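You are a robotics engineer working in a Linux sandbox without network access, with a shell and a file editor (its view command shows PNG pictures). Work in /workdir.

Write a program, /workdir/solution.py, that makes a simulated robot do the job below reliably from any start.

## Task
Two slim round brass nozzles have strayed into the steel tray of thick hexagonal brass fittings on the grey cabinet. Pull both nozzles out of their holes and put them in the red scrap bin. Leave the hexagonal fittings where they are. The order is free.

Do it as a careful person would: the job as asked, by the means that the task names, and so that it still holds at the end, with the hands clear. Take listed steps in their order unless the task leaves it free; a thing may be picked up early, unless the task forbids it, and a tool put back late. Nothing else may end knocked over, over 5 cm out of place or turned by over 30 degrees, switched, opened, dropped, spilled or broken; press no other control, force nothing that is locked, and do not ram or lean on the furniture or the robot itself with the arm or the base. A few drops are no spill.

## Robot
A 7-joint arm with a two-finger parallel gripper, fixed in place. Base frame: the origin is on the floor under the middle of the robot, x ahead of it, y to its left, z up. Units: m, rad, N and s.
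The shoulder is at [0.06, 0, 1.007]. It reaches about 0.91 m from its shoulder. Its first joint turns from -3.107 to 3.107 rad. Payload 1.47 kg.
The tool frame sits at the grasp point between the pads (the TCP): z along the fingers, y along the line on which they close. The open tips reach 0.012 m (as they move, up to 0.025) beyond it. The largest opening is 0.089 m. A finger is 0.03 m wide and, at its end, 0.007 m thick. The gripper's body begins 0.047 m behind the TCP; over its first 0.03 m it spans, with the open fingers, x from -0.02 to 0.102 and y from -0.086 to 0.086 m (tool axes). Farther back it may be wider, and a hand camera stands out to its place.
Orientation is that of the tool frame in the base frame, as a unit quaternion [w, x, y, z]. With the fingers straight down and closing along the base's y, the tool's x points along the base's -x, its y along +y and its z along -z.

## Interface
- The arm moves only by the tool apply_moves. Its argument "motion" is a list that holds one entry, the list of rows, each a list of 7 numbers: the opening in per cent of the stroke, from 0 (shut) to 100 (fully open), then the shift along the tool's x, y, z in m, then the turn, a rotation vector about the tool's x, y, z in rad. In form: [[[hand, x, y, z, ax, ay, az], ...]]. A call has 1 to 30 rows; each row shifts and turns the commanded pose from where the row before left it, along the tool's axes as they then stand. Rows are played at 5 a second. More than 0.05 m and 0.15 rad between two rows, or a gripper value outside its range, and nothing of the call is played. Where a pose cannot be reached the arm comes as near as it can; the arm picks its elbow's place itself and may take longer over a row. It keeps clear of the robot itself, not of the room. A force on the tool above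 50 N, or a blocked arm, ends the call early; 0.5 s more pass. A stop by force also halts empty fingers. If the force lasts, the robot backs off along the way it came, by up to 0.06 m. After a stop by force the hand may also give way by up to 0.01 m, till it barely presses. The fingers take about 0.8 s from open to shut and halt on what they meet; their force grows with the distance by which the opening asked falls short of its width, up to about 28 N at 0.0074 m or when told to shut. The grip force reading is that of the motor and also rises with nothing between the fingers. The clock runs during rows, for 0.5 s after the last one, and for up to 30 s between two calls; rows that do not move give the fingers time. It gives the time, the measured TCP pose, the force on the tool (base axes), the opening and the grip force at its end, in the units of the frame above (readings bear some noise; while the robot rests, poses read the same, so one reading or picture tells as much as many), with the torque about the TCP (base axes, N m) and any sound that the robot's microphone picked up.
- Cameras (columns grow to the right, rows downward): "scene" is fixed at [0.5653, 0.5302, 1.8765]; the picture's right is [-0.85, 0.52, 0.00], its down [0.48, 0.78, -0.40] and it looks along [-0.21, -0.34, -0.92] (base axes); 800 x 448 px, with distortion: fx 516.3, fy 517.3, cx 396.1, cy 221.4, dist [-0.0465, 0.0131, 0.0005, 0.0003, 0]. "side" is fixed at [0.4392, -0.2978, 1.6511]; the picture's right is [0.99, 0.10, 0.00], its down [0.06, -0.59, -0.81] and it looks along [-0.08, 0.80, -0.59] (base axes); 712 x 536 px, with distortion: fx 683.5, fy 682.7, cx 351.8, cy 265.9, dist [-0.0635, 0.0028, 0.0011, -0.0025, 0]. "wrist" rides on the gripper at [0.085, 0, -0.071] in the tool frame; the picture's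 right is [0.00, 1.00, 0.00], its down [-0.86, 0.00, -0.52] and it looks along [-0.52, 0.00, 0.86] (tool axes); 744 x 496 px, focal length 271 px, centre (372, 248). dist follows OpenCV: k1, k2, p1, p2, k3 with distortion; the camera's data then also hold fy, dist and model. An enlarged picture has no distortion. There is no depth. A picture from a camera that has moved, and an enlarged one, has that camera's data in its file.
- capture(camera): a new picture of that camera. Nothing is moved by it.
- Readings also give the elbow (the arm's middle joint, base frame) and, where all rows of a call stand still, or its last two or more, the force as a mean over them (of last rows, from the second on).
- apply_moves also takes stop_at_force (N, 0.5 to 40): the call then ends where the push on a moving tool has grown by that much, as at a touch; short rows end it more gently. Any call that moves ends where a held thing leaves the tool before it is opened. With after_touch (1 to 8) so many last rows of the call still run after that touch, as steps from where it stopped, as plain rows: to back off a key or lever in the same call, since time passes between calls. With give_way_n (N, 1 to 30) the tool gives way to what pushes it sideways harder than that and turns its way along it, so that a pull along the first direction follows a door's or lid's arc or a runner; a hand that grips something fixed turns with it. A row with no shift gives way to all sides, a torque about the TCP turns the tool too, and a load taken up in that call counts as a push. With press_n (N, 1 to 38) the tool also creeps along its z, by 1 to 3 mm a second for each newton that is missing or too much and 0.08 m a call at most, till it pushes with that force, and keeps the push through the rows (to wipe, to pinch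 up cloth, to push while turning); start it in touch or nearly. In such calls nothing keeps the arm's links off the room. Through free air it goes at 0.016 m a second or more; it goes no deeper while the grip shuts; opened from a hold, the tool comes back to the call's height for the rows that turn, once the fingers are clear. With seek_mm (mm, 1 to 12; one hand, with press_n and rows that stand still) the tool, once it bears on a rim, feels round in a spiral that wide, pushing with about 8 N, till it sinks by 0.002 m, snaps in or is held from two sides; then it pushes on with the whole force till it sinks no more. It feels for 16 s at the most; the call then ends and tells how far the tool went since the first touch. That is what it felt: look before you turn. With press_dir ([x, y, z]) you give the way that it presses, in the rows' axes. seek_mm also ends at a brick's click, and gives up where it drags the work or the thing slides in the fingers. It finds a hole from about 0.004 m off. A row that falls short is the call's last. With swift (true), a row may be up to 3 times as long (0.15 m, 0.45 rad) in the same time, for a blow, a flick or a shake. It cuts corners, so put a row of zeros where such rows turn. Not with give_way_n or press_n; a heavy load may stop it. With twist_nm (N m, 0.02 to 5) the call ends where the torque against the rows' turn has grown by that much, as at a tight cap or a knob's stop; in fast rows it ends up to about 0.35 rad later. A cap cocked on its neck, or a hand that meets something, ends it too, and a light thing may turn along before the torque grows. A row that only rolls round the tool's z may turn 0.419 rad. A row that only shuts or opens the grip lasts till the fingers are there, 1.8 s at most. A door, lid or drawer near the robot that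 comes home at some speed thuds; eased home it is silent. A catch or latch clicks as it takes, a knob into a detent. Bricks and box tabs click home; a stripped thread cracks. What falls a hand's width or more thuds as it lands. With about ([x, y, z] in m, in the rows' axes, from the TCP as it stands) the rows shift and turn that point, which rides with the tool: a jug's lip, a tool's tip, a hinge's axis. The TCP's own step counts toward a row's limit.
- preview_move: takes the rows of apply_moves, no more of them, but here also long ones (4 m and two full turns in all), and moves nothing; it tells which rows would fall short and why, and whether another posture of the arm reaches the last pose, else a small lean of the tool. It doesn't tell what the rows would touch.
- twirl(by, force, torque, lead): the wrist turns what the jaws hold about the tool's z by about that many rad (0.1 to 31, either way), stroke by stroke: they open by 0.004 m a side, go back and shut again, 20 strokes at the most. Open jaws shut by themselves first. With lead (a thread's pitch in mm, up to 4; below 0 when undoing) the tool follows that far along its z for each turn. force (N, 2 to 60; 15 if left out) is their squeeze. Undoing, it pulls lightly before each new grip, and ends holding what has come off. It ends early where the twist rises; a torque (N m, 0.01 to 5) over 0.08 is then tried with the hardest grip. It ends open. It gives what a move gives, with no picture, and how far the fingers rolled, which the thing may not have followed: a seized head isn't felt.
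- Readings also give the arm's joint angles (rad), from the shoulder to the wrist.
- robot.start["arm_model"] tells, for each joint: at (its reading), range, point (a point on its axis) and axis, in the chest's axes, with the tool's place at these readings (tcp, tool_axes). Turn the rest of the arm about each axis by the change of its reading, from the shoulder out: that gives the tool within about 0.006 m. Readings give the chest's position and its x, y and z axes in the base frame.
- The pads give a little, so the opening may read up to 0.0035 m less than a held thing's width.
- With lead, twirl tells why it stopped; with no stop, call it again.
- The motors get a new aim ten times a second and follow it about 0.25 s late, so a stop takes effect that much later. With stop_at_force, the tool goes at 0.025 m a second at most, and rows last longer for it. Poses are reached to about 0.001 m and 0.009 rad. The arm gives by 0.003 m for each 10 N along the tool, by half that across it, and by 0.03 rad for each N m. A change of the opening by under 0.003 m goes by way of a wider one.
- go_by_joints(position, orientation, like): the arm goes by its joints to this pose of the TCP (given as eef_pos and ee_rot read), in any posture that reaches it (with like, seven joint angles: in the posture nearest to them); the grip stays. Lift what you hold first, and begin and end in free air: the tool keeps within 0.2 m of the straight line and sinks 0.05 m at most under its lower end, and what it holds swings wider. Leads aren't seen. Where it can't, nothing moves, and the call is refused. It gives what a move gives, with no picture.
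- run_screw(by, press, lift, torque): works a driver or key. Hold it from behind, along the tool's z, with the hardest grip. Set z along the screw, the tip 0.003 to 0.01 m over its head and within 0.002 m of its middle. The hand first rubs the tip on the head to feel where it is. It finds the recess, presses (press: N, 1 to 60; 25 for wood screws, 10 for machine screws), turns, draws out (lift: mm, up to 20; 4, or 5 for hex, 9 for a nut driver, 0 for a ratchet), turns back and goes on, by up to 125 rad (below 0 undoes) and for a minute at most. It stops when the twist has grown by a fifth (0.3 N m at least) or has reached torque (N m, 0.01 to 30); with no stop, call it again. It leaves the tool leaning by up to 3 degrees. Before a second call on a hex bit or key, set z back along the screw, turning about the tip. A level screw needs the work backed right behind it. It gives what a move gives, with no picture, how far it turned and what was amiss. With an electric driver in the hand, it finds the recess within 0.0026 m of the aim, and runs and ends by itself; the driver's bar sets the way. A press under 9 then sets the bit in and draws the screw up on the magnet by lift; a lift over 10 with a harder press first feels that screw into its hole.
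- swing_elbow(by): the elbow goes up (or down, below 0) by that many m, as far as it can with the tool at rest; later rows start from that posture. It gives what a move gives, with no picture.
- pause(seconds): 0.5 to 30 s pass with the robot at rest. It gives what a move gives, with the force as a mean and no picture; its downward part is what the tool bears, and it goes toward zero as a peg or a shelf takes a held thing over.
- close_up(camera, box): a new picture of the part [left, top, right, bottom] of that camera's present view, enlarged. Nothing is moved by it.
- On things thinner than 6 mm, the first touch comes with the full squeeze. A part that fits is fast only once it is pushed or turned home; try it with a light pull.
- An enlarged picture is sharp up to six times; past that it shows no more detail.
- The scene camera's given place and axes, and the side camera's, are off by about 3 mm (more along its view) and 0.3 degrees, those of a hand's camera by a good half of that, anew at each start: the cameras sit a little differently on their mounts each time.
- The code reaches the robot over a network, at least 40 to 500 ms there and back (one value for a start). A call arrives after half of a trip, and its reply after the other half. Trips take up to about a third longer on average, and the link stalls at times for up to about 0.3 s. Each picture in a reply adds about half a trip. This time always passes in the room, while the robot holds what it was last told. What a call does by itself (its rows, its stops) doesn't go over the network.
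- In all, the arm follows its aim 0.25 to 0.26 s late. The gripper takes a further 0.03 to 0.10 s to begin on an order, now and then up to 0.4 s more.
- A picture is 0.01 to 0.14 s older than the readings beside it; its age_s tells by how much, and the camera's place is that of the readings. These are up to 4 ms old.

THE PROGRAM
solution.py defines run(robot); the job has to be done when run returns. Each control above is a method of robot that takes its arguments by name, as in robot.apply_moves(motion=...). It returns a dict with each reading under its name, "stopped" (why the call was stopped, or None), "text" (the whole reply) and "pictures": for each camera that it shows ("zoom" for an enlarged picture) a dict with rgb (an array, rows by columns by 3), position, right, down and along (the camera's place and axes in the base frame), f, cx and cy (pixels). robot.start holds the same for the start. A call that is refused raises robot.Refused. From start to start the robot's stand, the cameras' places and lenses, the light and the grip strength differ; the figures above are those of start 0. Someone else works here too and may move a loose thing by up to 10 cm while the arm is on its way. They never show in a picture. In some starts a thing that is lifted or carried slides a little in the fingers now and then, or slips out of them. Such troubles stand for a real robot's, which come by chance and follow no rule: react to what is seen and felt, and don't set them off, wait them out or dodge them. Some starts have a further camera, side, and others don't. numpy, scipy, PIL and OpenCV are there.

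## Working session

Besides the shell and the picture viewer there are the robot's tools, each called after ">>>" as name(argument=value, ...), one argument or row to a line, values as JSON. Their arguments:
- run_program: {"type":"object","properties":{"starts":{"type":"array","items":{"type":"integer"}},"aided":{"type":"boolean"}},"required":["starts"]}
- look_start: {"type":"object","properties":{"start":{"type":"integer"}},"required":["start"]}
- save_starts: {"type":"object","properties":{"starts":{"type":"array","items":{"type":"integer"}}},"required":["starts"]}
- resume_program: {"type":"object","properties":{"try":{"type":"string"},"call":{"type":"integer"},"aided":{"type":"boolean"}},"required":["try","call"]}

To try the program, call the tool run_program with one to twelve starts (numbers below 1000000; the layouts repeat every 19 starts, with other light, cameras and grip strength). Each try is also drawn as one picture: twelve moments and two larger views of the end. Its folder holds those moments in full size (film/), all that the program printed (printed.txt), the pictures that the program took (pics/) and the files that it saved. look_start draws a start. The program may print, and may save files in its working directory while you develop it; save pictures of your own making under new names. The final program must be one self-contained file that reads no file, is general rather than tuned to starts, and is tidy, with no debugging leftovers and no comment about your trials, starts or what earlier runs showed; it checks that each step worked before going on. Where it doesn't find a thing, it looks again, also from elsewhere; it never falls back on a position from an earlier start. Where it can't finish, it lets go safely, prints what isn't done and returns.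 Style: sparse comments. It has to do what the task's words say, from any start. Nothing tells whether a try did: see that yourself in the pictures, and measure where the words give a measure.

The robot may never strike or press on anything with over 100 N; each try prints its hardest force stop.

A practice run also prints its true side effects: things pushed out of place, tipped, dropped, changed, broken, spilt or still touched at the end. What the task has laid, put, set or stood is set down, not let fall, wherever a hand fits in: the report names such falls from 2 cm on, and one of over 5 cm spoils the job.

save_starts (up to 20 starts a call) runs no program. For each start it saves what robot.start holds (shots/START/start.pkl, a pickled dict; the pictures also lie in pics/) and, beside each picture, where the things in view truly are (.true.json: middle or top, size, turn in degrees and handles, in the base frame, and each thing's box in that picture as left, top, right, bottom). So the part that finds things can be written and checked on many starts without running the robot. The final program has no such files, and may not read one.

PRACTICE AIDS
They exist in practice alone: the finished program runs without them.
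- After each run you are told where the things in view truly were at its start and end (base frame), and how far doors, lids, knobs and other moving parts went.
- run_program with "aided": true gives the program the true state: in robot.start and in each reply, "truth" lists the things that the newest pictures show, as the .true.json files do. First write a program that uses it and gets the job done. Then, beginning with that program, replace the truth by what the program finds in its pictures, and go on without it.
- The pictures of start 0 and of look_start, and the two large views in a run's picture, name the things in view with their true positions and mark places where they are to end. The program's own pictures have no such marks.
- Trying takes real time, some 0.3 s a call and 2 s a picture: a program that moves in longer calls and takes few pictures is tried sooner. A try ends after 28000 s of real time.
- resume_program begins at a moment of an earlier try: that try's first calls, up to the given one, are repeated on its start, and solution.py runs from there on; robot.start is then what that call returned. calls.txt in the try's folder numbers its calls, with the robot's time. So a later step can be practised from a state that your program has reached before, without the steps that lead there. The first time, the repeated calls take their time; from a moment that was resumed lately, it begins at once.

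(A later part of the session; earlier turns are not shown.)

>>> run_program(
  starts=[4,16,3,12],
  aided=true,
)

```text
start 4: the program ran to its end; ended at 53 s after 35 calls; force stops 0; side effects: none; picture: runs/003_start4/film.png
truly, at the start (base frame, m): brass nozzle middle [0.461, 0.465, 0.979], turned -135.0 degrees; scrap bin middle [0.543, 0.303, 1.028], turned -45.0 degrees; brass nozzle middle [0.382, 0.387, 0.979], turned -135.0 degrees
truly, at the end (base frame, m): brass nozzle middle [0.525, 0.288, 0.995], turned -135.0 degrees; scrap bin middle [0.543, 0.303, 1.028], turned -45.0 degrees; brass nozzle middle [0.493, 0.256, 0.995], turned -135.0 degrees; brass fitting middle [0.617, 0.414, 0.979], turned 105.0 degrees; brass fitting middle [0.591, 0.44, 0.979], turned -78.0 degrees; brass fitting middle [0.565, 0.466, 0.979], turned 47.0 degrees; finished parts tray middle [0.578, 0.426, 0.965], turned -135.0 degrees; brass fitting middle [0.538, 0.492, 0.979], turned -22.0 degrees; brass fitting middle [0.643, 0.44, 0.979], turned -136.0 degrees; brass fitting middle [0.617, 0.465, 0.979], turned -18.0 degrees; brass fitting middle [0.669, 0.413, 0.979], turned -133.0 degrees; brass fitting middle [0.59, 0.492, 0.979], turned 112.0 degrees; brass fitting middle [0.513, 0.517, 0.979], turned 98.0 degrees; brass fitting middle [0.695, 0.387, 0.979], turned 115.0 degrees; brass fitting middle [0.564, 0.517, 0.979], turned 32.0 degrees; brass fitting middle [0.642, 0.491, 0.979], turned 97.0 degrees
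 ['out of reach, approached as far as the arm can: row 7 (row 7: the arm is stretched; short by 0.023 m and 0.0 rad)']
MOVE [0.461 0.465 1.06 ] 32.3 [0.4601, 0.463, 1.061] [-1.2, 0.1, 0.1] 0.0443 [0.857, 0.527, 0.003, 1.054, -0.003, 1.56, 0.072] None []
   SEE [('noz', [0.461, 0.465, 0.979], 0), ('bin', [0.543, 0.303, 1.028], 0), ('noz', [0.493, 0.256, 0.995], 0)]
MOVE [0.461 0.465 1.005] 35.5 [0.4613, 0.4645, 1.0046] [-1.2, -0.2, -0.2] 0.0443 [0.853, 0.503, 0.009, 1.253, -0.007, 1.388, 0.075] None []
MOVE [0.461 0.465 1.005] 36.5 [0.4617, 0.4656, 1.0048] [0.3, 0.3, -0.7] 0.0153 [0.855, 0.508, 0.007, 1.246, -0.005, 1.389, 0.084] None []
MOVE [0.461 0.465 1.035] 38.2 [0.4611, 0.4652, 1.0345] [0.0, -0.6, -0.7] 0.0153 [0.848, 0.515, 0.014, 1.15, 0.0, 1.478, 0.072] None []
MOVE [0.461 0.465 1.165] 39.8 [0.4599, 0.4636, 1.127] [0.6, -0.3, -0.5] 0.0153 [0.864, 0.834, -0.021, 0.323, 0.014, 1.979, 0.068] None ['out of reach, approached as far as the arm can: row 4 (row 4: the arm is stretched; short by 0.014 m and 0.0 rad)']
   SEE [('noz', [0.46, 0.464, 1.101], 0), ('bin', [0.543, 0.303, 1.028], 0), ('noz', [0.493, 0.256, 0.995], 0)]
MOVE [0.524 0.287 1.165] 42.6 [0.5236, 0.2867, 1.1637] [-0.1, 0.2, -0.8] 0.0153 [0.592, 0.356, -0.058, 1.004, 0.023, 1.785, -0.243] None []
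   SEE [('noz', [0.523, 0.287, 1.137], 1), ('bin', [0.543, 0.303, 1.028], 0), ('noz', [0.493, 0.256, 0.995], 0)]
MOVE [0.524 0.287 1.04 ] 44.6 [0.5257, 0.289, 1.0394] [0.0, 0.1, 0.4] 0.0153 [0.59, 0.241, -0.044, 1.532, 0.016, 1.368, -0.241] None []
MOVE [0.524 0.287 1.   ] 47.7 [0.5247, 0.2875, 1.0207] [-0.6, -0.2, -0.1] 0.0153 [0.592, 0.234, -0.042, 1.595, 0.007, 1.311, -0.237] stopped in row 11: the force on the tool changed by as much as was asked; the commanded pose now lies on the row's line, as far along as the tool got ["stopped in row 11: the force on the tool changed by as much as was asked; the commanded pose now lies on the row's line, as far along as the tool got"]
MOVE [0.525 0.288 1.021] 48.8 [0.5247, 0.2875, 1.0207] [-0.8, 0.7, 0.0] 0.0283 [0.592, 0.234, -0.042, 1.595, 0.007, 1.311, -0.237] None []
MOVE [0.524 0.287 1.165] 50.6 [0.5239, 0.2877, 1.1653] [-0.1, 0.7, -0.1] 0.0283 [0.574, 0.368, -0.03, 0.983, 0.012, 1.798, -0.237] None []
MOVE [0.516 0.338 1.22 ] 52.7 [0.5167, 0.3379, 1.2207] [-0.1, 0.3, 0.3] 0.0887 [0.607, 0.127, 0.005, 1.269, 0.059, 1.401, -0.171] None []
   SEE [('noz', [0.525, 0.288, 0.995], 0), ('bin', [0.543, 0.303, 1.028], 0), ('noz', [0.493, 0.256, 0.995], 0)]

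start 16: the program crashed; ended at 2 s after 2 calls; force stops 0; side effects: none; picture: runs/003_start16/film.png
truly, at the start (base frame, m): brass nozzle middle [0.567, 0.501, 0.979], turned -135.0 degrees; scrap bin middle [0.649, 0.338, 1.028], turned -45.0 degrees; brass nozzle middle [0.489, 0.422, 0.979], turned -135.0 degrees
truly, at the end (base frame, m): brass nozzle middle [0.567, 0.501, 0.979], turned -135.0 degrees; scrap bin middle [0.649, 0.338, 1.028], turned -45.0 degrees; brass nozzle middle [0.489, 0.422, 0.979], turned -135.0 degrees
MOVE [0.314 0.146 1.318] 2.1 [0.3127, 0.1455, 1.3173] [0.1, -1.2, 0.1] 0.0888 [1.033, -0.267, -0.339, 1.203, -0.105, 2.19, -2.498] None []
Traceback (most recent call last):
  File "solution.py", line 40, in run
    r=st['r']=robot.go_by_joints(position=list(W(0.06,-0.13,1.22)),orientation=[q[3],*q[:3]],like=[az,0.3,0,1.2,0,1.6,0]); show('JOINTS',r)
              ~~~~~~~~~~~~~~~~~~^^^^^^^^^^^^^^^^^^^^^^^^^^^^^^^^^^^^^^^^^^^^^^^^^^^^^^^^^^^^^^^^^^^^^^^^^^^^^^^^^^^^^^^^^
Refused: it found no way there; nothing moved

start 3: the program ran to its end; ended at 52 s after 35 calls; force stops 1, the hardest at 57 N; side effects: stand nozzle was dropped, not set down; brass nozzle was let fall 14 cm into its place; picture: runs/003_start3/film.png
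truly, at the start (base frame, m): brass nozzle middle [0.461, 0.536, 0.979], turned -135.0 degrees; scrap bin middle [0.543, 0.373, 1.028], turned -45.0 degrees; brass nozzle middle [0.382, 0.458, 0.979], turned -135.0 degrees
truly, at the end (base frame, m): brass nozzle middle [0.487, 0.426, 0.977], turned 91.0 degrees; scrap bin middle [0.565, 0.349, 1.037], turned -45.0 degrees; brass nozzle middle [0.557, 0.259, 0.998], turned -127.0 degrees; brass fitting middle [0.602, 0.493, 0.979], turned -74.0 degrees; brass fitting middle [0.574, 0.517, 0.979], turned 51.0 degrees; brass fitting middle [0.63, 0.468, 0.979], turned 116.0 degrees; brass fitting middle [0.546, 0.541, 0.979], turned -18.0 degrees; finished parts tray middle [0.589, 0.479, 0.965], turned -131.0 degrees; brass fitting middle [0.626, 0.521, 0.979], turned -14.0 degrees; brass fitting middle [0.518, 0.565, 0.979], turned 102.0 degrees; brass fitting middle [0.598, 0.545, 0.979], turned 116.0 degrees; brass fitting middle [0.653, 0.497, 0.979], turned -132.0 degrees; brass fitting middle [0.57, 0.569, 0.979], turned 35.0 degrees; brass fitting middle [0.681, 0.472, 0.979], turned -129.0 degrees; brass fitting middle [0.542, 0.594, 0.979], turned 168.0 degrees; brass fitting middle [0.65, 0.548, 0.979], turned 101.0 degrees
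017, 0.693, -0.017, 1.604, 0.157] None []
MOVE [0.461 0.536 1.035] 40.9 [0.461, 0.5358, 1.0246] [0.0, -0.7, -1.1] 0.0158 [0.925, 0.991, 0.026, 0.368, -0.026, 1.78, 0.147] None ['out of reach, approached as far as the arm can: row 3 (row 3: the arm is stretched; short by 0.004 m and 0.0 rad)']
MOVE [0.461 0.536 1.165] 41.8 [0.4596, 0.5351, 1.0269] [-0.4, 1.0, -1.3] 0.0158 [0.925, 0.986, 0.026, 0.372, -0.026, 1.784, 0.148] None ['out of reach, approached as far as the arm can: row 1 (row 1: the arm is stretched; short by 0.024 m and 0.0 rad)']
   SEE [('noz', [0.46, 0.535, 1.001], 0), ('bin', [0.543, 0.373, 1.028], 0), ('noz', [0.49, 0.328, 0.995], 0)]
MOVE [0.524 0.358 1.165] 44.4 [0.521, 0.3584, 1.1723] [-2.8, 7.5, 8.2] 0.0151 [0.649, 0.71, 0.017, 0.396, 0.002, 2.012, -0.133] None []
   SEE [('noz', [0.523, 0.361, 1.147], 20), ('bin', [0.575, 0.338, 1.064], 49), ('noz', [0.531, 0.28, 0.999], 49)]
MOVE [0.524 0.358 1.04 ] 46.1 [0.5133, 0.3724, 1.1367] [1.8, 1.4, -2.6] 0.0151 [0.649, 0.456, 0.023, 0.946, 0.049, 1.703, -0.15] stopped in row 4: the force on the tool passed its limit at 57 N (the readings are from after the stop); the commanded pose is now the measured one ['stops so far: 1, the hardest at 57 N', 'stopped in row 4: the force on the tool passed its limit at 57 N (the readings are from after the stop); the commanded pose is now the measured one']
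MOVE [0.524 0.358 1.   ] 47.5 [0.5075, 0.3764, 1.1444] [-0.6, 1.6, -0.2] 0.0151 [0.66, 0.433, 0.026, 0.965, 0.04, 1.686, -0.143] stopped in row 3: the force on the tool changed by as much as was asked; the commanded pose now lies on the row's line, as far along as the tool got ['stops so far: 1, the hardest at 57 N', "stopped in row 3: the force on the tool changed by as much as was asked; the commanded pose now lies on the row's line, as far along as the tool got"]
MOVE [0.507 0.376 1.144] 49.1 [0.509, 0.3749, 1.1441] [-0.3, 0.1, 0.4] 0.0285 [0.693, 0.548, 0.01, 0.766, -0.009, 1.829, -0.08] None ['heard: thud', 'stops so far: 1, the hardest at 57 N']
MOVE [0.524 0.358 1.165] 50.5 [0.5209, 0.3584, 1.1635] [0.2, 0.0, 0.1] 0.0285 [0.656, 0.702, 0.009, 0.438, -0.003, 2.002, -0.124] None ['stops so far: 1, the hardest at 57 N']
MOVE [0.516 0.409 1.22 ] 51.9 [0.5161, 0.4074, 1.2193] [0.0, 0.8, 0.5] 0.0885 [0.7, 0.33, 0.031, 0.991, 0.007, 1.48, -0.058] None ['stops so far: 1, the hardest at 57 N']
   SEE [('noz', [0.487, 0.426, 0.977], 97), ('bin', [0.565, 0.349, 1.037], 5), ('noz', [0.557, 0.259, 0.998], 5)]

start 12: the program ran to its end; ended at 54 s after 35 calls; force stops 1, the hardest at 55 N; side effects: stand nozzle was dropped, not set down; brass nozzle was let fall 12 cm into its place; picture: runs/003_start12/film.png
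truly, at the start (base frame, m): brass nozzle middle [0.496, 0.501, 0.979], turned -135.0 degrees; scrap bin middle [0.578, 0.338, 1.028], turned -45.0 degrees; brass nozzle middle [0.418, 0.422, 0.979], turned -135.0 degrees
truly, at the end (base frame, m): brass nozzle middle [0.531, 0.429, 0.976], turned 33.0 degrees; scrap bin middle [0.595, 0.316, 1.037], turned -42.0 degrees; brass nozzle middle [0.59, 0.224, 0.998], turned -118.0 degrees; brass fitting middle [0.634, 0.455, 0.979], turned -70.0 degrees; brass fitting middle [0.605, 0.479, 0.979], turned 65.0 degrees; brass fitting middle [0.662, 0.431, 0.979], turned 124.0 degrees; brass fitting middle [0.577, 0.502, 0.979], turned -17.0 degrees; finished parts tray middle [0.622, 0.441, 0.965], turned -130.0 degrees; brass fitting middle [0.657, 0.484, 0.979], turned -11.0 degrees; brass fitting middle [0.55, 0.526, 0.979], turned 101.0 degrees; brass fitting middle [0.628, 0.507, 0.979], turned 125.0 degrees; brass fitting middle [0.685, 0.46, 0.979], turned -130.0 degrees; brass fitting middle [0.601, 0.531, 0.979], turned 39.0 degrees; brass fitting middle [0.714, 0.436, 0.979], turned -129.0 degrees; brass fitting middle [0.572, 0.555, 0.979], turned -175.0 degrees; brass fitting middle [0.68, 0.512, 0.979], turned 102.0 degrees
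0.986, 0.009, 0.344, -0.007, 1.812, 0.07] None []
MOVE [0.496 0.501 1.165] 44.0 [0.4948, 0.5007, 1.0367] [0.1, -0.1, -1.1] 0.0156 [0.852, 0.925, 0.012, 0.452, -0.009, 1.763, 0.072] None ['out of reach, approached as far as the arm can: row 1 (row 1: the arm is stretched; short by 0.024 m and 0.0 rad)']
   SEE [('noz', [0.495, 0.501, 1.011], 0), ('bin', [0.578, 0.338, 1.028], 0), ('noz', [0.529, 0.288, 0.995], 0)]
MOVE [0.56  0.322 1.165] 46.6 [0.5426, 0.3562, 1.1489] [-4.2, 9.2, 5.5] 0.0156 [0.623, 0.747, 0.009, 0.412, 0.016, 1.969, -0.154] None ['out of reach, approached as far as the arm can: row 7 (row 7: the arm is stretched; short by 0.01 m and 0.0 rad)']
   SEE [('noz', [0.543, 0.357, 1.124], 2), ('bin', [0.599, 0.316, 1.055], 28), ('noz', [0.569, 0.241, 0.998], 37)]
MOVE [0.56  0.322 1.04 ] 48.5 [0.5426, 0.3508, 1.118] [0.5, -0.9, -1.1] 0.015 [0.606, 0.483, 0.023, 0.958, 0.012, 1.67, -0.182] stopped in row 3: the force on the tool passed its limit at 55 N (the readings are from after the stop); the commanded pose is now the measured one ['stops so far: 1, the hardest at 55 N', 'stopped in row 3: the force on the tool passed its limit at 55 N (the readings are from after the stop); the commanded pose is now the measured one']
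MOVE [0.56  0.322 1.   ] 49.9 [0.5387, 0.3553, 1.1254] [-0.4, 0.5, -0.1] 0.015 [0.611, 0.482, 0.028, 0.944, 0.012, 1.676, -0.178] stopped in row 3: the force on the tool changed by as much as was asked; the commanded pose now lies on the row's line, as far along as the tool got ['stops so far: 1, the hardest at 55 N', "stopped in row 3: the force on the tool changed by as much as was asked; the commanded pose now lies on the row's line, as far along as the tool got"]
MOVE [0.539 0.355 1.125] 51.0 [0.5385, 0.3554, 1.1274] [-0.8, 2.9, 2.4] 0.0286 [0.627, 0.552, 0.019, 0.817, -0.007, 1.765, -0.147] None ['heard: thud', 'stops so far: 1, the hardest at 55 N']
MOVE [0.56  0.322 1.165] 52.3 [0.5521, 0.3364, 1.1477] [0.1, 2.0, 0.8] 0.0286 [0.597, 0.798, 0.017, 0.318, -0.017, 2.026, -0.182] None ['out of reach, approached as far as the arm can: row 2 (row 2: the arm is stretched; short by 0.024 m and 0.0 rad)', 'stops so far: 1, the hardest at 55 N']
MOVE [0.552 0.373 1.22 ] 53.8 [0.5516, 0.3735, 1.2204] [0.0, -0.1, -0.3] 0.0887 [0.597, 0.367, 0.049, 0.937, 0.033, 1.499, -0.143] None ['stops so far: 1, the hardest at 55 N']
   SEE [('noz', [0.531, 0.429, 0.976], 111), ('bin', [0.595, 0.316, 1.037], 5), ('noz', [0.59, 0.224, 0.998], 5)]
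```

```bash
cd /workdir; cat > solution.py <<'E'
import numpy as np, pickle
from scipy.spatial.transform import Rotation as Rot
def run(robot):
    st={'r':robot.start,'grip':100.0}
    def pose():
        r=st['r']; q=r['ee_rot']; return np.array(r['eef_pos']),Rot.from_quat([q[1],q[2],q[3],q[0]])
    def show(tag,r):
        extra=[l for l in r['text'].split('\n') if not l.startswith(('time','eef','ee_rot','force','wrist_t','width','gripper','joint','elbow','chest','mean'))]
        print(tag,r['time'],r['eef_pos'],r['joint angles'],r['stopped'],extra)
    def rows_to(p,R,step):
        p0,R0=pose(); rv=(R0.inv()*R).as_rotvec(); d=np.array(p)-p0
        n=int(max(1,np.ceil(np.linalg.norm(d)/step),np.ceil(np.linalg.norm(rv)/0.12)))
        return [[st['grip'],*map(float,(R0*Rot.from_rotvec(rv*k/n)).inv().apply(d/n)),*map(float,rv/n)] for k in range(n)]
    def move(p,R,grip=None,step=0.03,hold=0,**kw):
        if grip is not None: st['grip']=grip
        r=st['r']=robot.apply_moves(motion=[rows_to(p,R,step)],**kw)
        show('MOVE %s'%np.round(p,3),r)
    T=robot.start['truth']
    noz=sorted([np.array(t['centre']) for t in T if 'nozzle' in t['name']],key=lambda c:c[0])
    S=np.sqrt(.5); RT=np.array([[S,-S,0],[S,S,0],[0,0,1]]); O=noz[0]*[1,1,0]
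    W=lambda u,v,z:O+RT@np.array([u,v,z])
    def down(yaw,tilt=0): return Rot.from_euler('z',yaw,degrees=True)*Rot.from_euler('y',-tilt,degrees=True)*Rot.from_quat([1,0,0,0])
    R=down(45,31)
    p,R0=pose()
    sh=np.array([.06,0,0]); b=W(.054,-.171,0)-sh; az=np.arctan2(b[1],b[0])
    g=sh+b/np.linalg.norm(b)*np.linalg.norm((p-sh)[:2]); g[2]=p[2]
    move(g,R0)
    q=R.as_quat()
    r=st['r']=robot.go_by_joints(position=list(W(0.14,-0.13,1.22)),orientation=[q[3],*q[:3]],like=[az,0.3,0,1.2,0,1.6,0]); show('JOINTS',r)
    robot.capture(camera='wrist')
    print(robot.preview_move(motion=[rows_to(W(0,0,1.16),R,0.03)]))
    print(robot.preview_move(motion=[rows_to(W(0.4,0,1.16),R,0.03)]))
    move(W(0.05,-0.13,1.22),R); robot.capture(camera='wrist')
    move(W(0.05,0,1.2),R); robot.capture(camera='wrist')
    move(W(0,0,1.16),R); robot.capture(camera='wrist')
    move(W(0,0,1.05),R,grip=50); robot.capture(camera='wrist'); robot.capture(camera='side'); robot.close_up(camera='side',box=[230,200,470,440])
    move(W(0,0,1.16),R)
    move(W(0.05,-0.17,1.16),R,grip=30); robot.capture(camera='wrist')
    move(W(0.05,-0.17,1.05),R); robot.capture(camera='wrist'); robot.capture(camera='side'); robot.close_up(camera='scene',box=[220,200,460,420])
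    move(W(0.05,-0.17,1.16),R)
    move(W(0.11,0,1.16),R)
    move(W(0.25,0,1.16),R)
    move(W(-0.05,-0.2,1.16),R)
    move(W(0.25,-0.1,1.16),R)
E
```

```text
(no output)
```

>>> run_program(
  starts=[4],
  aided=true,
)

```text
start 4: the program ran to its end; ended at 32 s after 27 calls; force stops 0; side effects: none; picture: runs/004_start4/film.png
truly, at the start (base frame, m): brass nozzle middle [0.461, 0.465, 0.979], turned -135.0 degrees; scrap bin middle [0.543, 0.303, 1.028], turned -45.0 degrees; brass nozzle middle [0.382, 0.387, 0.979], turned -135.0 degrees
truly, at the end (base frame, m): brass nozzle middle [0.461, 0.465, 0.979], turned -135.0 degrees; scrap bin middle [0.543, 0.303, 1.028], turned -45.0 degrees; brass nozzle middle [0.382, 0.387, 0.979], turned -135.0 degrees; brass fitting middle [0.642, 0.491, 0.979], turned 97.0 degrees; brass fitting middle [0.617, 0.518, 0.979], turned -125.0 degrees; brass fitting middle [0.617, 0.465, 0.979], turned -18.0 degrees; brass fitting middle [0.59, 0.492, 0.979], turned 112.0 degrees; brass fitting middle [0.668, 0.466, 0.979], turned 50.0 degrees; brass fitting middle [0.669, 0.518, 0.979], turned -68.0 degrees; brass fitting middle [0.643, 0.544, 0.979], turned 168.0 degrees; brass fitting middle [0.643, 0.44, 0.979], turned -136.0 degrees; brass fitting middle [0.591, 0.544, 0.979], turned -5.0 degrees; brass fitting middle [0.591, 0.44, 0.979], turned -78.0 degrees; brass fitting middle [0.564, 0.517, 0.979], turned 32.0 degrees; brass fitting middle [0.565, 0.466, 0.979], turned 47.0 degrees; brass fitting middle [0.695, 0.491, 0.979], turned -83.0 degrees
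 0.979], 'size': [0.03, 0.026, 0.05], 'yaw': -133.0, 'tilt': 0, 'foot_top_z': [0.954, 1.004]}, {'name': 'brass fitting', 'centre': [0.59, 0.492, 0.979], 'size': [0.03, 0.026, 0.05], 'yaw': 112.0, 'tilt': 0, 'foot_top_z': [0.954, 1.004]}, {'name': 'brass fitting', 'centre': [0.538, 0.492, 0.979], 'size': [0.03, 0.026, 0.05], 'yaw': -22.0, 'tilt': 0, 'foot_top_z': [0.954, 1.004]}, {'name': 'finished parts tray', 'centre': [0.578, 0.426, 0.965], 'size': [0.476, 0.316, 0.066], 'yaw': -135.0, 'tilt': 0, 'foot_top_z': [0.932, 0.998]}, {'name': 'brass fitting', 'centre': [0.668, 0.466, 0.979], 'size': [0.03, 0.026, 0.05], 'yaw': 50.0, 'tilt': 0, 'foot_top_z': [0.954, 1.004]}, {'name': 'brass fitting', 'centre': [0.642, 0.491, 0.979], 'size': [0.03, 0.026, 0.05], 'yaw': 97.0, 'tilt': 0, 'foot_top_z': [0.954, 1.004]}, {'name': 'brass fitting', 'centre': [0.695, 0.387, 0.979], 'size': [0.03, 0.026, 0.05], 'yaw': 115.0, 'tilt': 0, 'foot_top_z': [0.954, 1.004]}, {'name': 'brass fitting', 'centre': [0.564, 0.517, 0.979], 'size': [0.03, 0.026, 0.05], 'yaw': 32.0, 'tilt': 0, 'foot_top_z': [0.954, 1.004]}], 'pictures': {}}
MOVE [0.509 0.33  1.22 ] 6.8 [0.5097, 0.3296, 1.2184] [0.895, -0.098, -0.276, 1.641, 0.073, 1.054, -0.201] None []
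MOVE [0.417 0.422 1.2  ] 8.9 [0.4165, 0.4245, 1.2014] [0.979, -0.113, -0.082, 1.703, -0.077, 1.018, 0.134] None []
MOVE [0.382 0.387 1.16 ] 10.6 [0.3828, 0.3864, 1.1595] [1.031, -0.309, -0.115, 2.012, -0.127, 0.901, 0.18] None []
MOVE [0.382 0.387 1.05 ] 12.5 [0.3822, 0.3867, 1.0511] [0.998, -0.281, -0.101, 2.299, -0.148, 0.588, 0.208] None []
MOVE [0.382 0.387 1.16 ] 15.4 [0.3813, 0.3871, 1.1585] [0.991, -0.309, -0.075, 2.018, -0.12, 0.895, 0.175] None []
MOVE [0.538 0.302 1.16 ] 17.3 [0.5382, 0.3004, 1.1601] [0.888, -0.094, -0.354, 1.791, 0.129, 0.922, -0.311] None []
MOVE [0.538 0.302 1.05 ] 19.1 [0.5371, 0.3018, 1.0503] [0.878, -0.07, -0.339, 2.08, 0.188, 0.611, -0.379] None []
MOVE [0.538 0.302 1.16 ] 21.7 [0.539, 0.3039, 1.158] [0.852, -0.086, -0.316, 1.789, 0.133, 0.915, -0.309] None []
MOVE [0.46  0.465 1.16 ] 23.6 [0.4581, 0.4639, 1.1612] [0.979, 0.063, -0.105, 1.625, -0.061, 0.918, 0.115] None []
MOVE [0.559 0.564 1.16 ] 25.6 [0.56, 0.5641, 1.1608] [0.88, 0.827, -0.082, 0.476, 0.03, 1.293, 0.058] None []
MOVE [0.488 0.21  1.16 ] 29.0 [0.4884, 0.2112, 1.1584] [0.721, -0.389, -0.281, 2.065, 0.096, 0.942, -0.387] None []
MOVE [0.629 0.493 1.16 ] 31.9 [0.6268, 0.4916, 1.1632] [0.747, 0.784, -0.14, 0.548, 0.164, 1.271, -0.113] None []
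```

```bash
cd /workdir; cut -c1-420 runs/004_start4/printed.txt | head -8; ls runs/004_start4/pics | grep png; grep -h JOINTS runs/003*/printed.txt; python3 - <<'E'
import cv2,glob,numpy as np
f=sorted(glob.glob('runs/004_start4/pics/*wrist.png'))[1:]
ims=[cv2.imread(x) for x in f]; print(f)
ims+= [ims[0]*0]*(8-len(ims))
cv2.imwrite('pics/m.png',np.vstack([np.hstack(ims[i:i+2]) for i in range(0,8,2)]))
E
```

```text
MOVE [0.287 0.144 1.282] 0.9 [0.2874, 0.1433, 1.2821] [1.005, -0.438, -0.246, 1.484, -0.119, 2.082, -2.417] None []
JOINTS 4.4 [0.5735, 0.3942, 1.2198] [0.855, 0.271, -0.295, 1.189, 0.192, 1.169, -0.218] None []
{'stopped': None, 'text': 'every row is in reach', 'every row is in reach': '', 'truth': [{'name': 'brass nozzle', 'centre': [0.461, 0.465, 0.979], 'size': [0.022, 0.022, 0.05], 'yaw': -135.0, 'tilt': 0, 'foot_top_z': [0.954, 1.004]}, {'name': 'scrap bin', 'centre': [0.543, 0.303, 1.028], 'size': [0.15, 0.235, 0.125], 'yaw': -45.0, 'tilt': 0, 'foot_top_z': [0.966, 1.091], 'handles': [[0.462, 0.222, 1.031]]}, {'name':
{'stopped': None, 'text': 'would fall short: row 4, 5, 6, 7, 8, 9, 10 (row 4: the arm is stretched; short by 0.02 m and 0.0 rad; no clear posture reaches the last pose from here)', 'would fall short': 'row 4, 5, 6, 7, 8, 9, 10 (row 4: the arm is stretched; short by 0.02 m and 0.0 rad; no clear posture reaches the last pose from here)', 'truth': [{'name': 'brass nozzle', 'centre': [0.461, 0.465, 0.979], 'size': [0.022
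MOVE [0.509 0.33  1.22 ] 6.8 [0.5097, 0.3296, 1.2184] [0.895, -0.098, -0.276, 1.641, 0.073, 1.054, -0.201] None []
MOVE [0.417 0.422 1.2  ] 8.9 [0.4165, 0.4245, 1.2014] [0.979, -0.113, -0.082, 1.703, -0.077, 1.018, 0.134] None []
MOVE [0.382 0.387 1.16 ] 10.6 [0.3828, 0.3864, 1.1595] [1.031, -0.309, -0.115, 2.012, -0.127, 0.901, 0.18] None []
MOVE [0.382 0.387 1.05 ] 12.5 [0.3822, 0.3867, 1.0511] [0.998, -0.281, -0.101, 2.299, -0.148, 0.588, 0.208] None []
000_scene.png
000_side.png
000_wrist.png
003_wrist.png
008_wrist.png
010_wrist.png
013_wrist.png
015_wrist.png
016_side.png
017_zoom.png
021_wrist.png
023_wrist.png
024_side.png
025_zoom.png
JOINTS 5.4 [0.5524, 0.3728, 1.2206] [0.1, 0.0, -0.1] 0.0887 [0.609, 0.361, 0.026, 0.946, 0.044, 1.491, -0.145] None []
    r=st['r']=robot.go_by_joints(position=list(W(0.06,-0.13,1.22)),orientation=[q[3],*q[:3]],like=[az,0.3,0,1.2,0,1.6,0]); show('JOINTS',r)
JOINTS 4.5 [0.5163, 0.4082, 1.2196] [-0.1, -0.1, 0.1] 0.0888 [0.674, 0.325, 0.068, 1.005, -0.003, 1.466, -0.049] None []
JOINTS 4.4 [0.5171, 0.3377, 1.2201] [-0.1, -0.8, 0.0] 0.0886 [0.733, 0.131, -0.138, 1.265, 0.084, 1.405, -0.183] None []
['runs/004_start4/pics/003_wrist.png', 'runs/004_start4/pics/008_wrist.png', 'runs/004_start4/pics/010_wrist.png', 'runs/004_start4/pics/013_wrist.png', 'runs/004_start4/pics/015_wrist.png', 'runs/004_start4/pics/021_wrist.png', 'runs/004_start4/pics/023_wrist.png']
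```

View /workdir/pics/m.png

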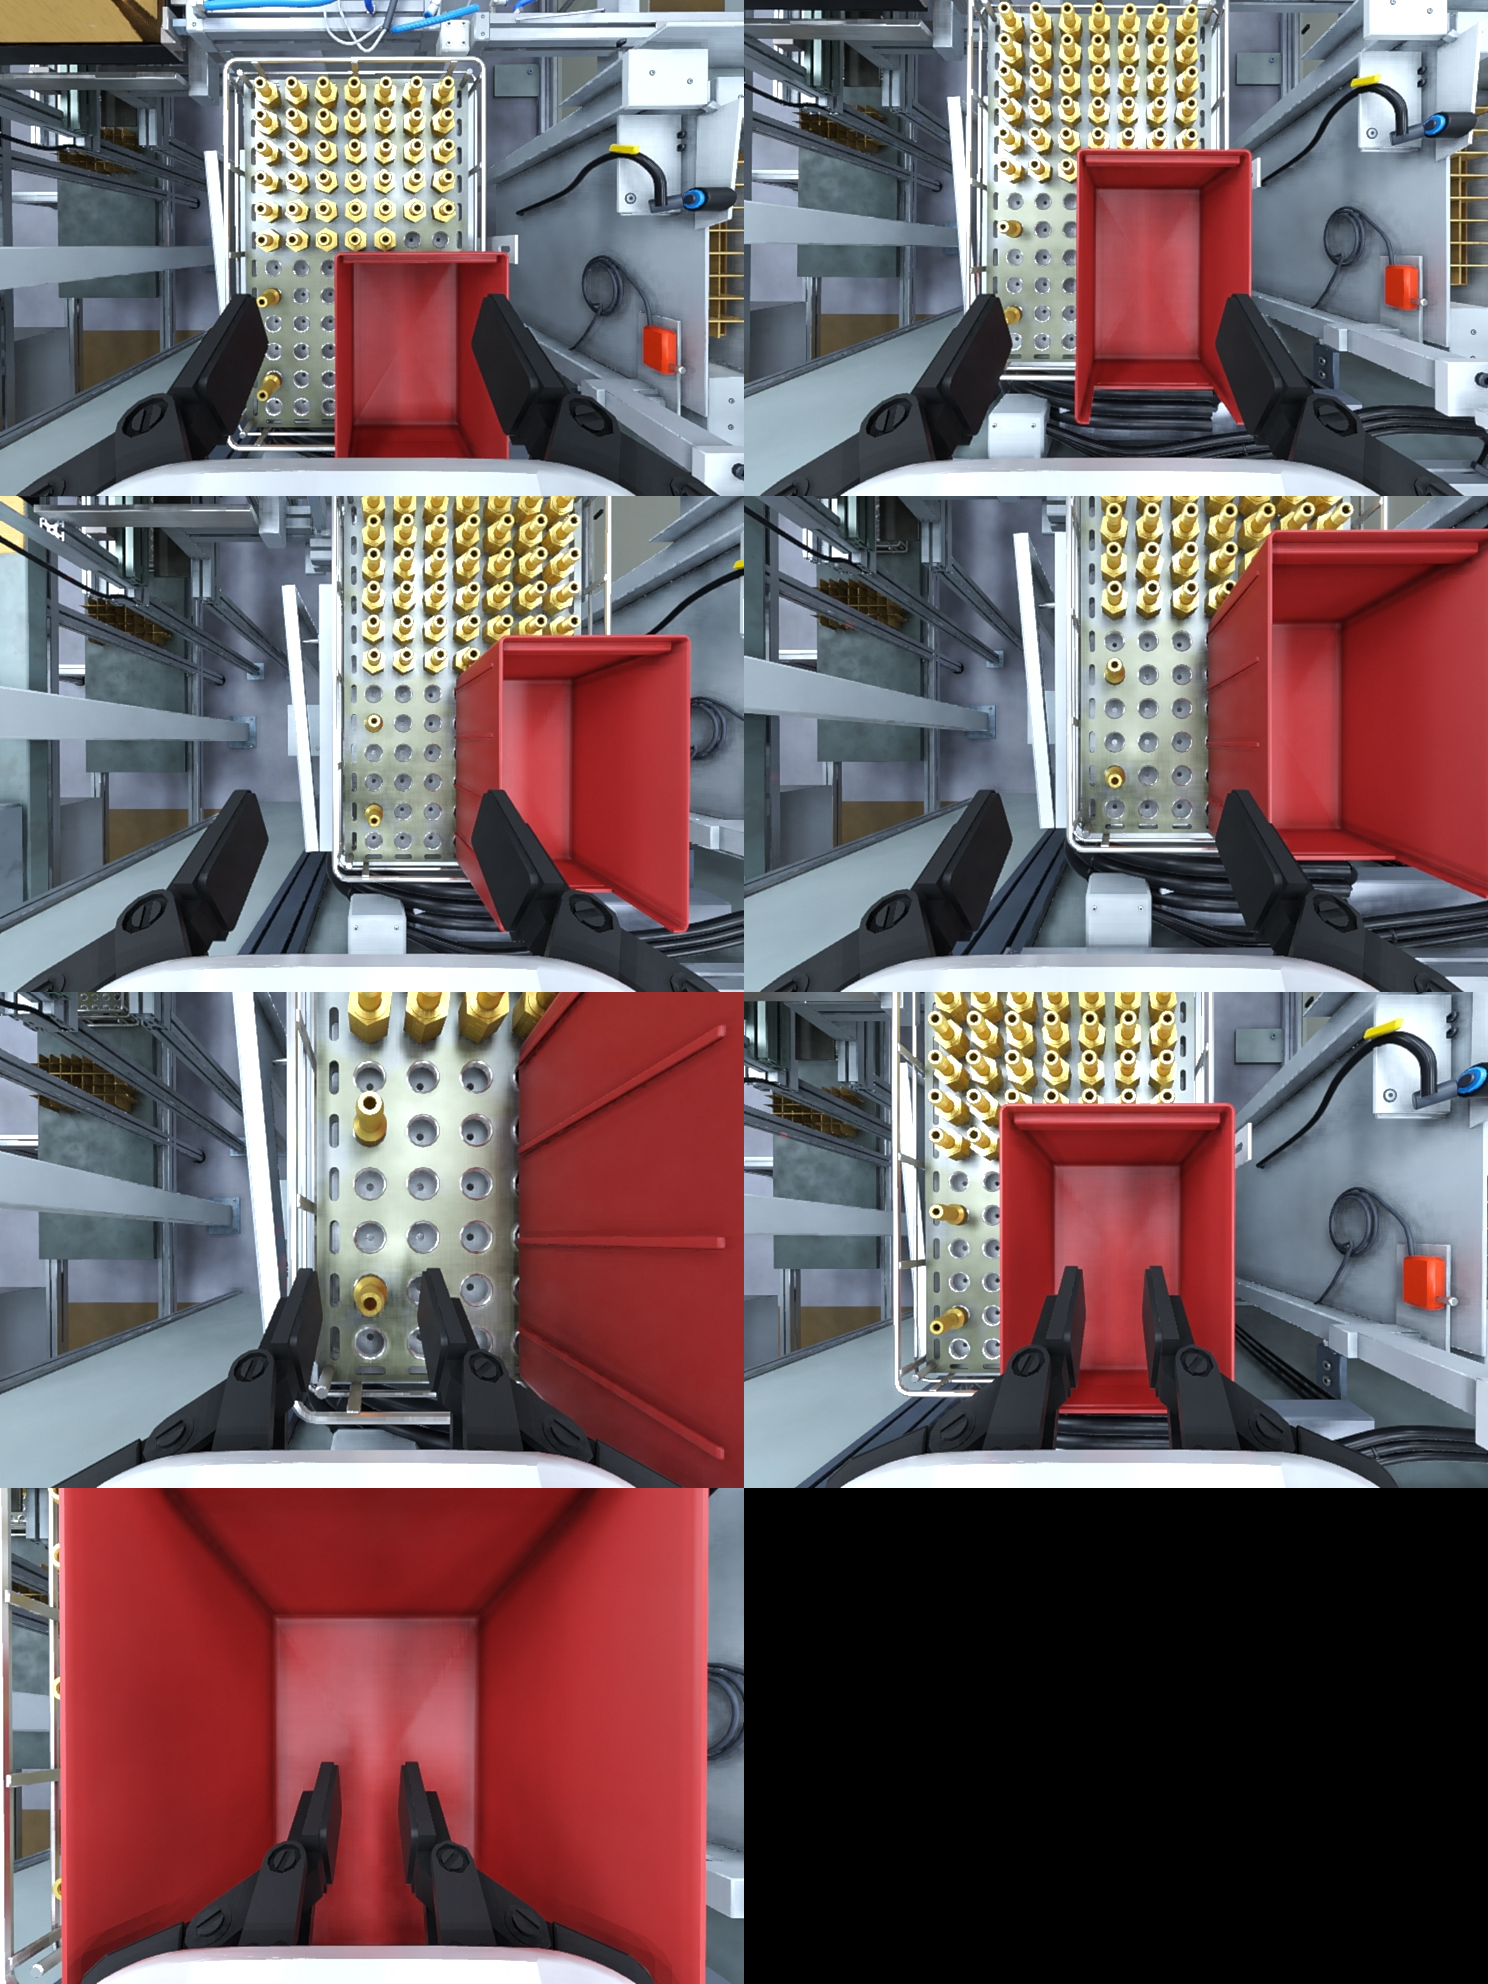

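View /workdir/runs/004_start4/film.png

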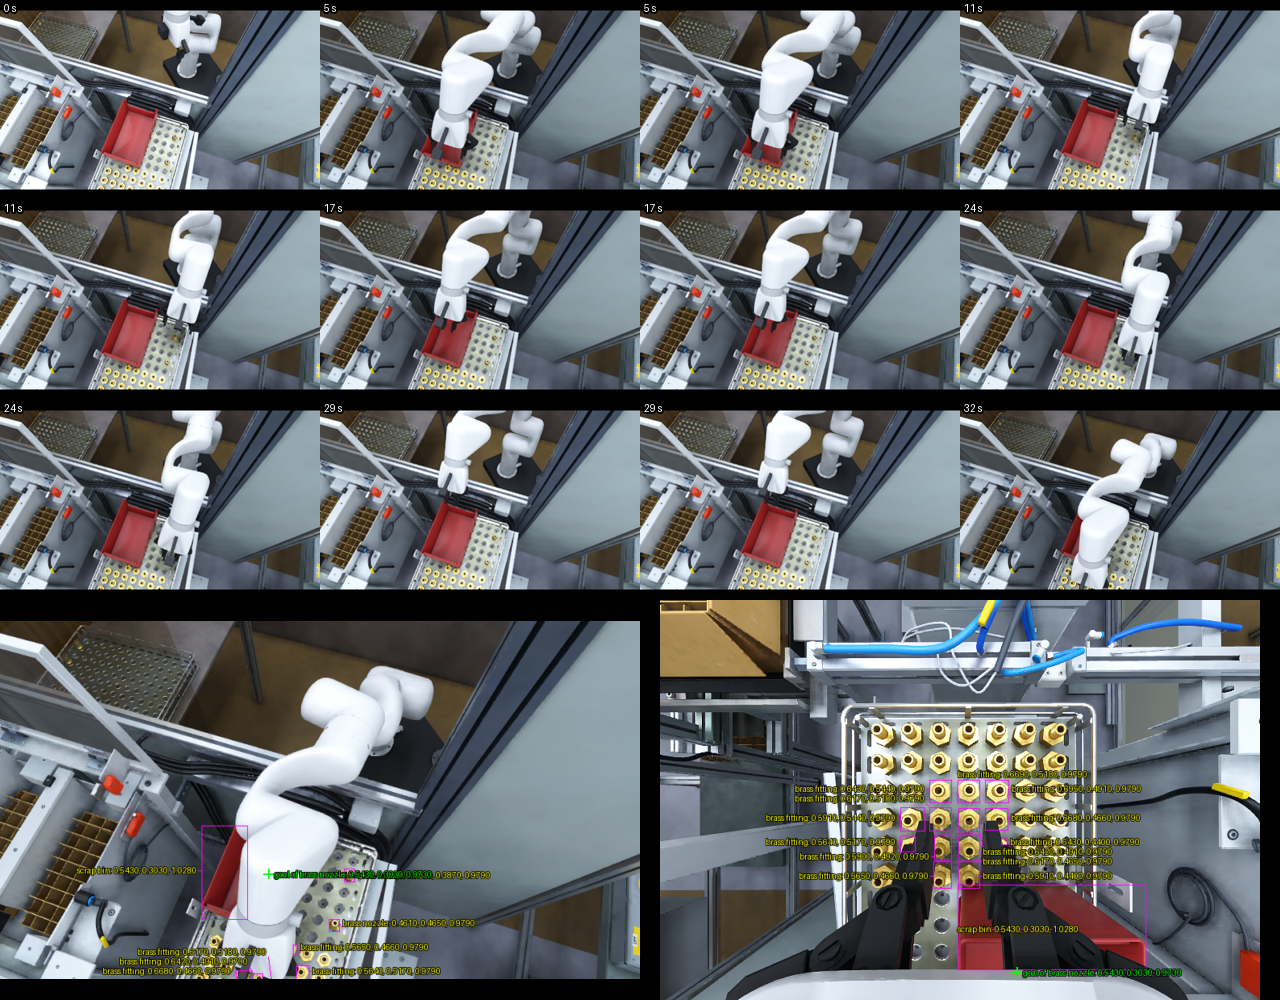

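```bash
cd /workdir; cat > solution.py <<'E'
import numpy as np, pickle
from scipy.spatial.transform import Rotation as Rot
class Halt(Exception): pass
def run(robot):
    st={'r':robot.start,'grip':100.0}
    log=[('start',robot.start)]
    def pose():
        r=st['r']; q=r['ee_rot']; return np.array(r['eef_pos']),Rot.from_quat([q[1],q[2],q[3],q[0]])
    def show(tag,r):
        extra=[l for l in r['text'].split('\n') if not l.startswith(('time','eef','ee_rot','force','wrist_t','width','gripper','joint','elbow','chest','mean','stopped'))]
        print(tag,r['time'],r['eef_pos'],r['force'],r['width'],r['joint angles'],(r['stopped'] or '')[:70],extra)
    def move(p,R,grip=None,step=0.03,hold=0,**kw):
        if grip is not None: st['grip']=grip
        p0,R0=pose(); rv=(R0.inv()*R).as_rotvec(); d=np.array(p)-p0
        n=int(max(1,np.ceil(np.linalg.norm(d)/step),np.ceil(np.linalg.norm(rv)/0.14)))
        n=min(n,30-hold)
        rows=[]
        for k in range(n):
            Rk=R0*Rot.from_rotvec(rv*k/n)
            rows.append([st['grip'],*map(float,Rk.inv().apply(d/n)),*map(float,rv/n)])
        rows+=[[st['grip'],0,0,0,0,0,0]]*hold
        r=st['r']=robot.apply_moves(motion=[rows],**kw)
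        show('MOVE %s'%np.round(p,3),r)
        if 'out of reach' in r['text']: raise Halt()
        return r
    def snap(tag,cam='wrist',box=None):
        r=robot.capture(camera=cam) if box is None else robot.close_up(camera=cam,box=box)
        log.append((tag,{**st['r'],**r})); T=r['truth']
        print('   SEE',[(t['name'][6:9],t['centre'],t['tilt']) for t in T if 'noz' in t['name'] or 'bin' in t['name']])
        return T
    T=robot.start['truth']
    noz=sorted([np.array(t['centre']) for t in T if 'nozzle' in t['name']],key=lambda c:c[0])
    S=np.sqrt(.5); RT=np.array([[S,-S,0],[S,S,0],[0,0,1]]); O=noz[0]*[1,1,0]
    W=lambda u,v,z:O+RT@np.array([u,v,z])
    def down(yaw,tilt=0): return Rot.from_euler('z',yaw,degrees=True)*Rot.from_euler('y',-tilt,degrees=True)*Rot.from_quat([1,0,0,0])
    R=down(45,31)
    p,R0=pose()
    sh=np.array([.06,0,0]); b=W(.054,-.171,0)-sh; az=np.arctan2(b[1],b[0])
    g=sh+b/np.linalg.norm(b)*np.linalg.norm((p-sh)[:2]); g[2]=p[2]
    try:
        move(g,R0)
        move(g,down(45))
        move(W(0.05,-0.15,1.22),R)
        snap('survey1')
        move(W(0.03,-0.03,1.2),R)
        T=snap('survey2')
        noz=sorted([np.array(t['centre']) for t in T if 'nozzle' in t['name']],key=lambda c:c[0])
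        for k in range(2):
            n=noz[k]
            move([n[0],n[1],1.16],R,grip=50)
            move([n[0],n[1],1.05],R)
            T=snap('hover',box=[272,200,472,400])
            n=min([np.array(t['centre']) for t in T if 'nozzle' in t['name']],key=lambda c:np.linalg.norm(c-n))
            n=n-RT[:,0]*0.006
            move([n[0],n[1],1.006],R,step=0.01,stop_at_force=8)
            move([n[0],n[1],1.006],R,grip=0)
            move([n[0],n[1],1.035],R,step=0.008)
            r=move([n[0],n[1],1.165],R)
            T=snap('lifted')
            if r['width']<0.008: raise Halt()
            bc=[np.array(t['centre']) for t in T if 'bin' in t['name']][0]
            c=bc+RT[:,0]*(0.02-0.05*k); c[2]=1.165
            r=move(c,R)
            snap('over')
            if r['width']<0.008: raise Halt()
            r=move([c[0],c[1],1.04],R)
            if r['width']<0.008: snap('lost'); raise Halt()
            move([c[0],c[1],1.0],R,step=0.002,stop_at_force=3)
            p,_=pose()
            move(p,R,grip=36,hold=1)
            move(c,R)
    except Halt: print('HALT')
    p,_=pose(); move([p[0],p[1],max(p[2],1.16)],R)
    move(W(0.05,-0.15,1.22),R,grip=100)
    snap('end1')
    move(W(0.03,-0.03,1.2),R)
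    snap('end2')
    pickle.dump(log,open('log.pkl','wb'))
E
```

```text
(no output)
```

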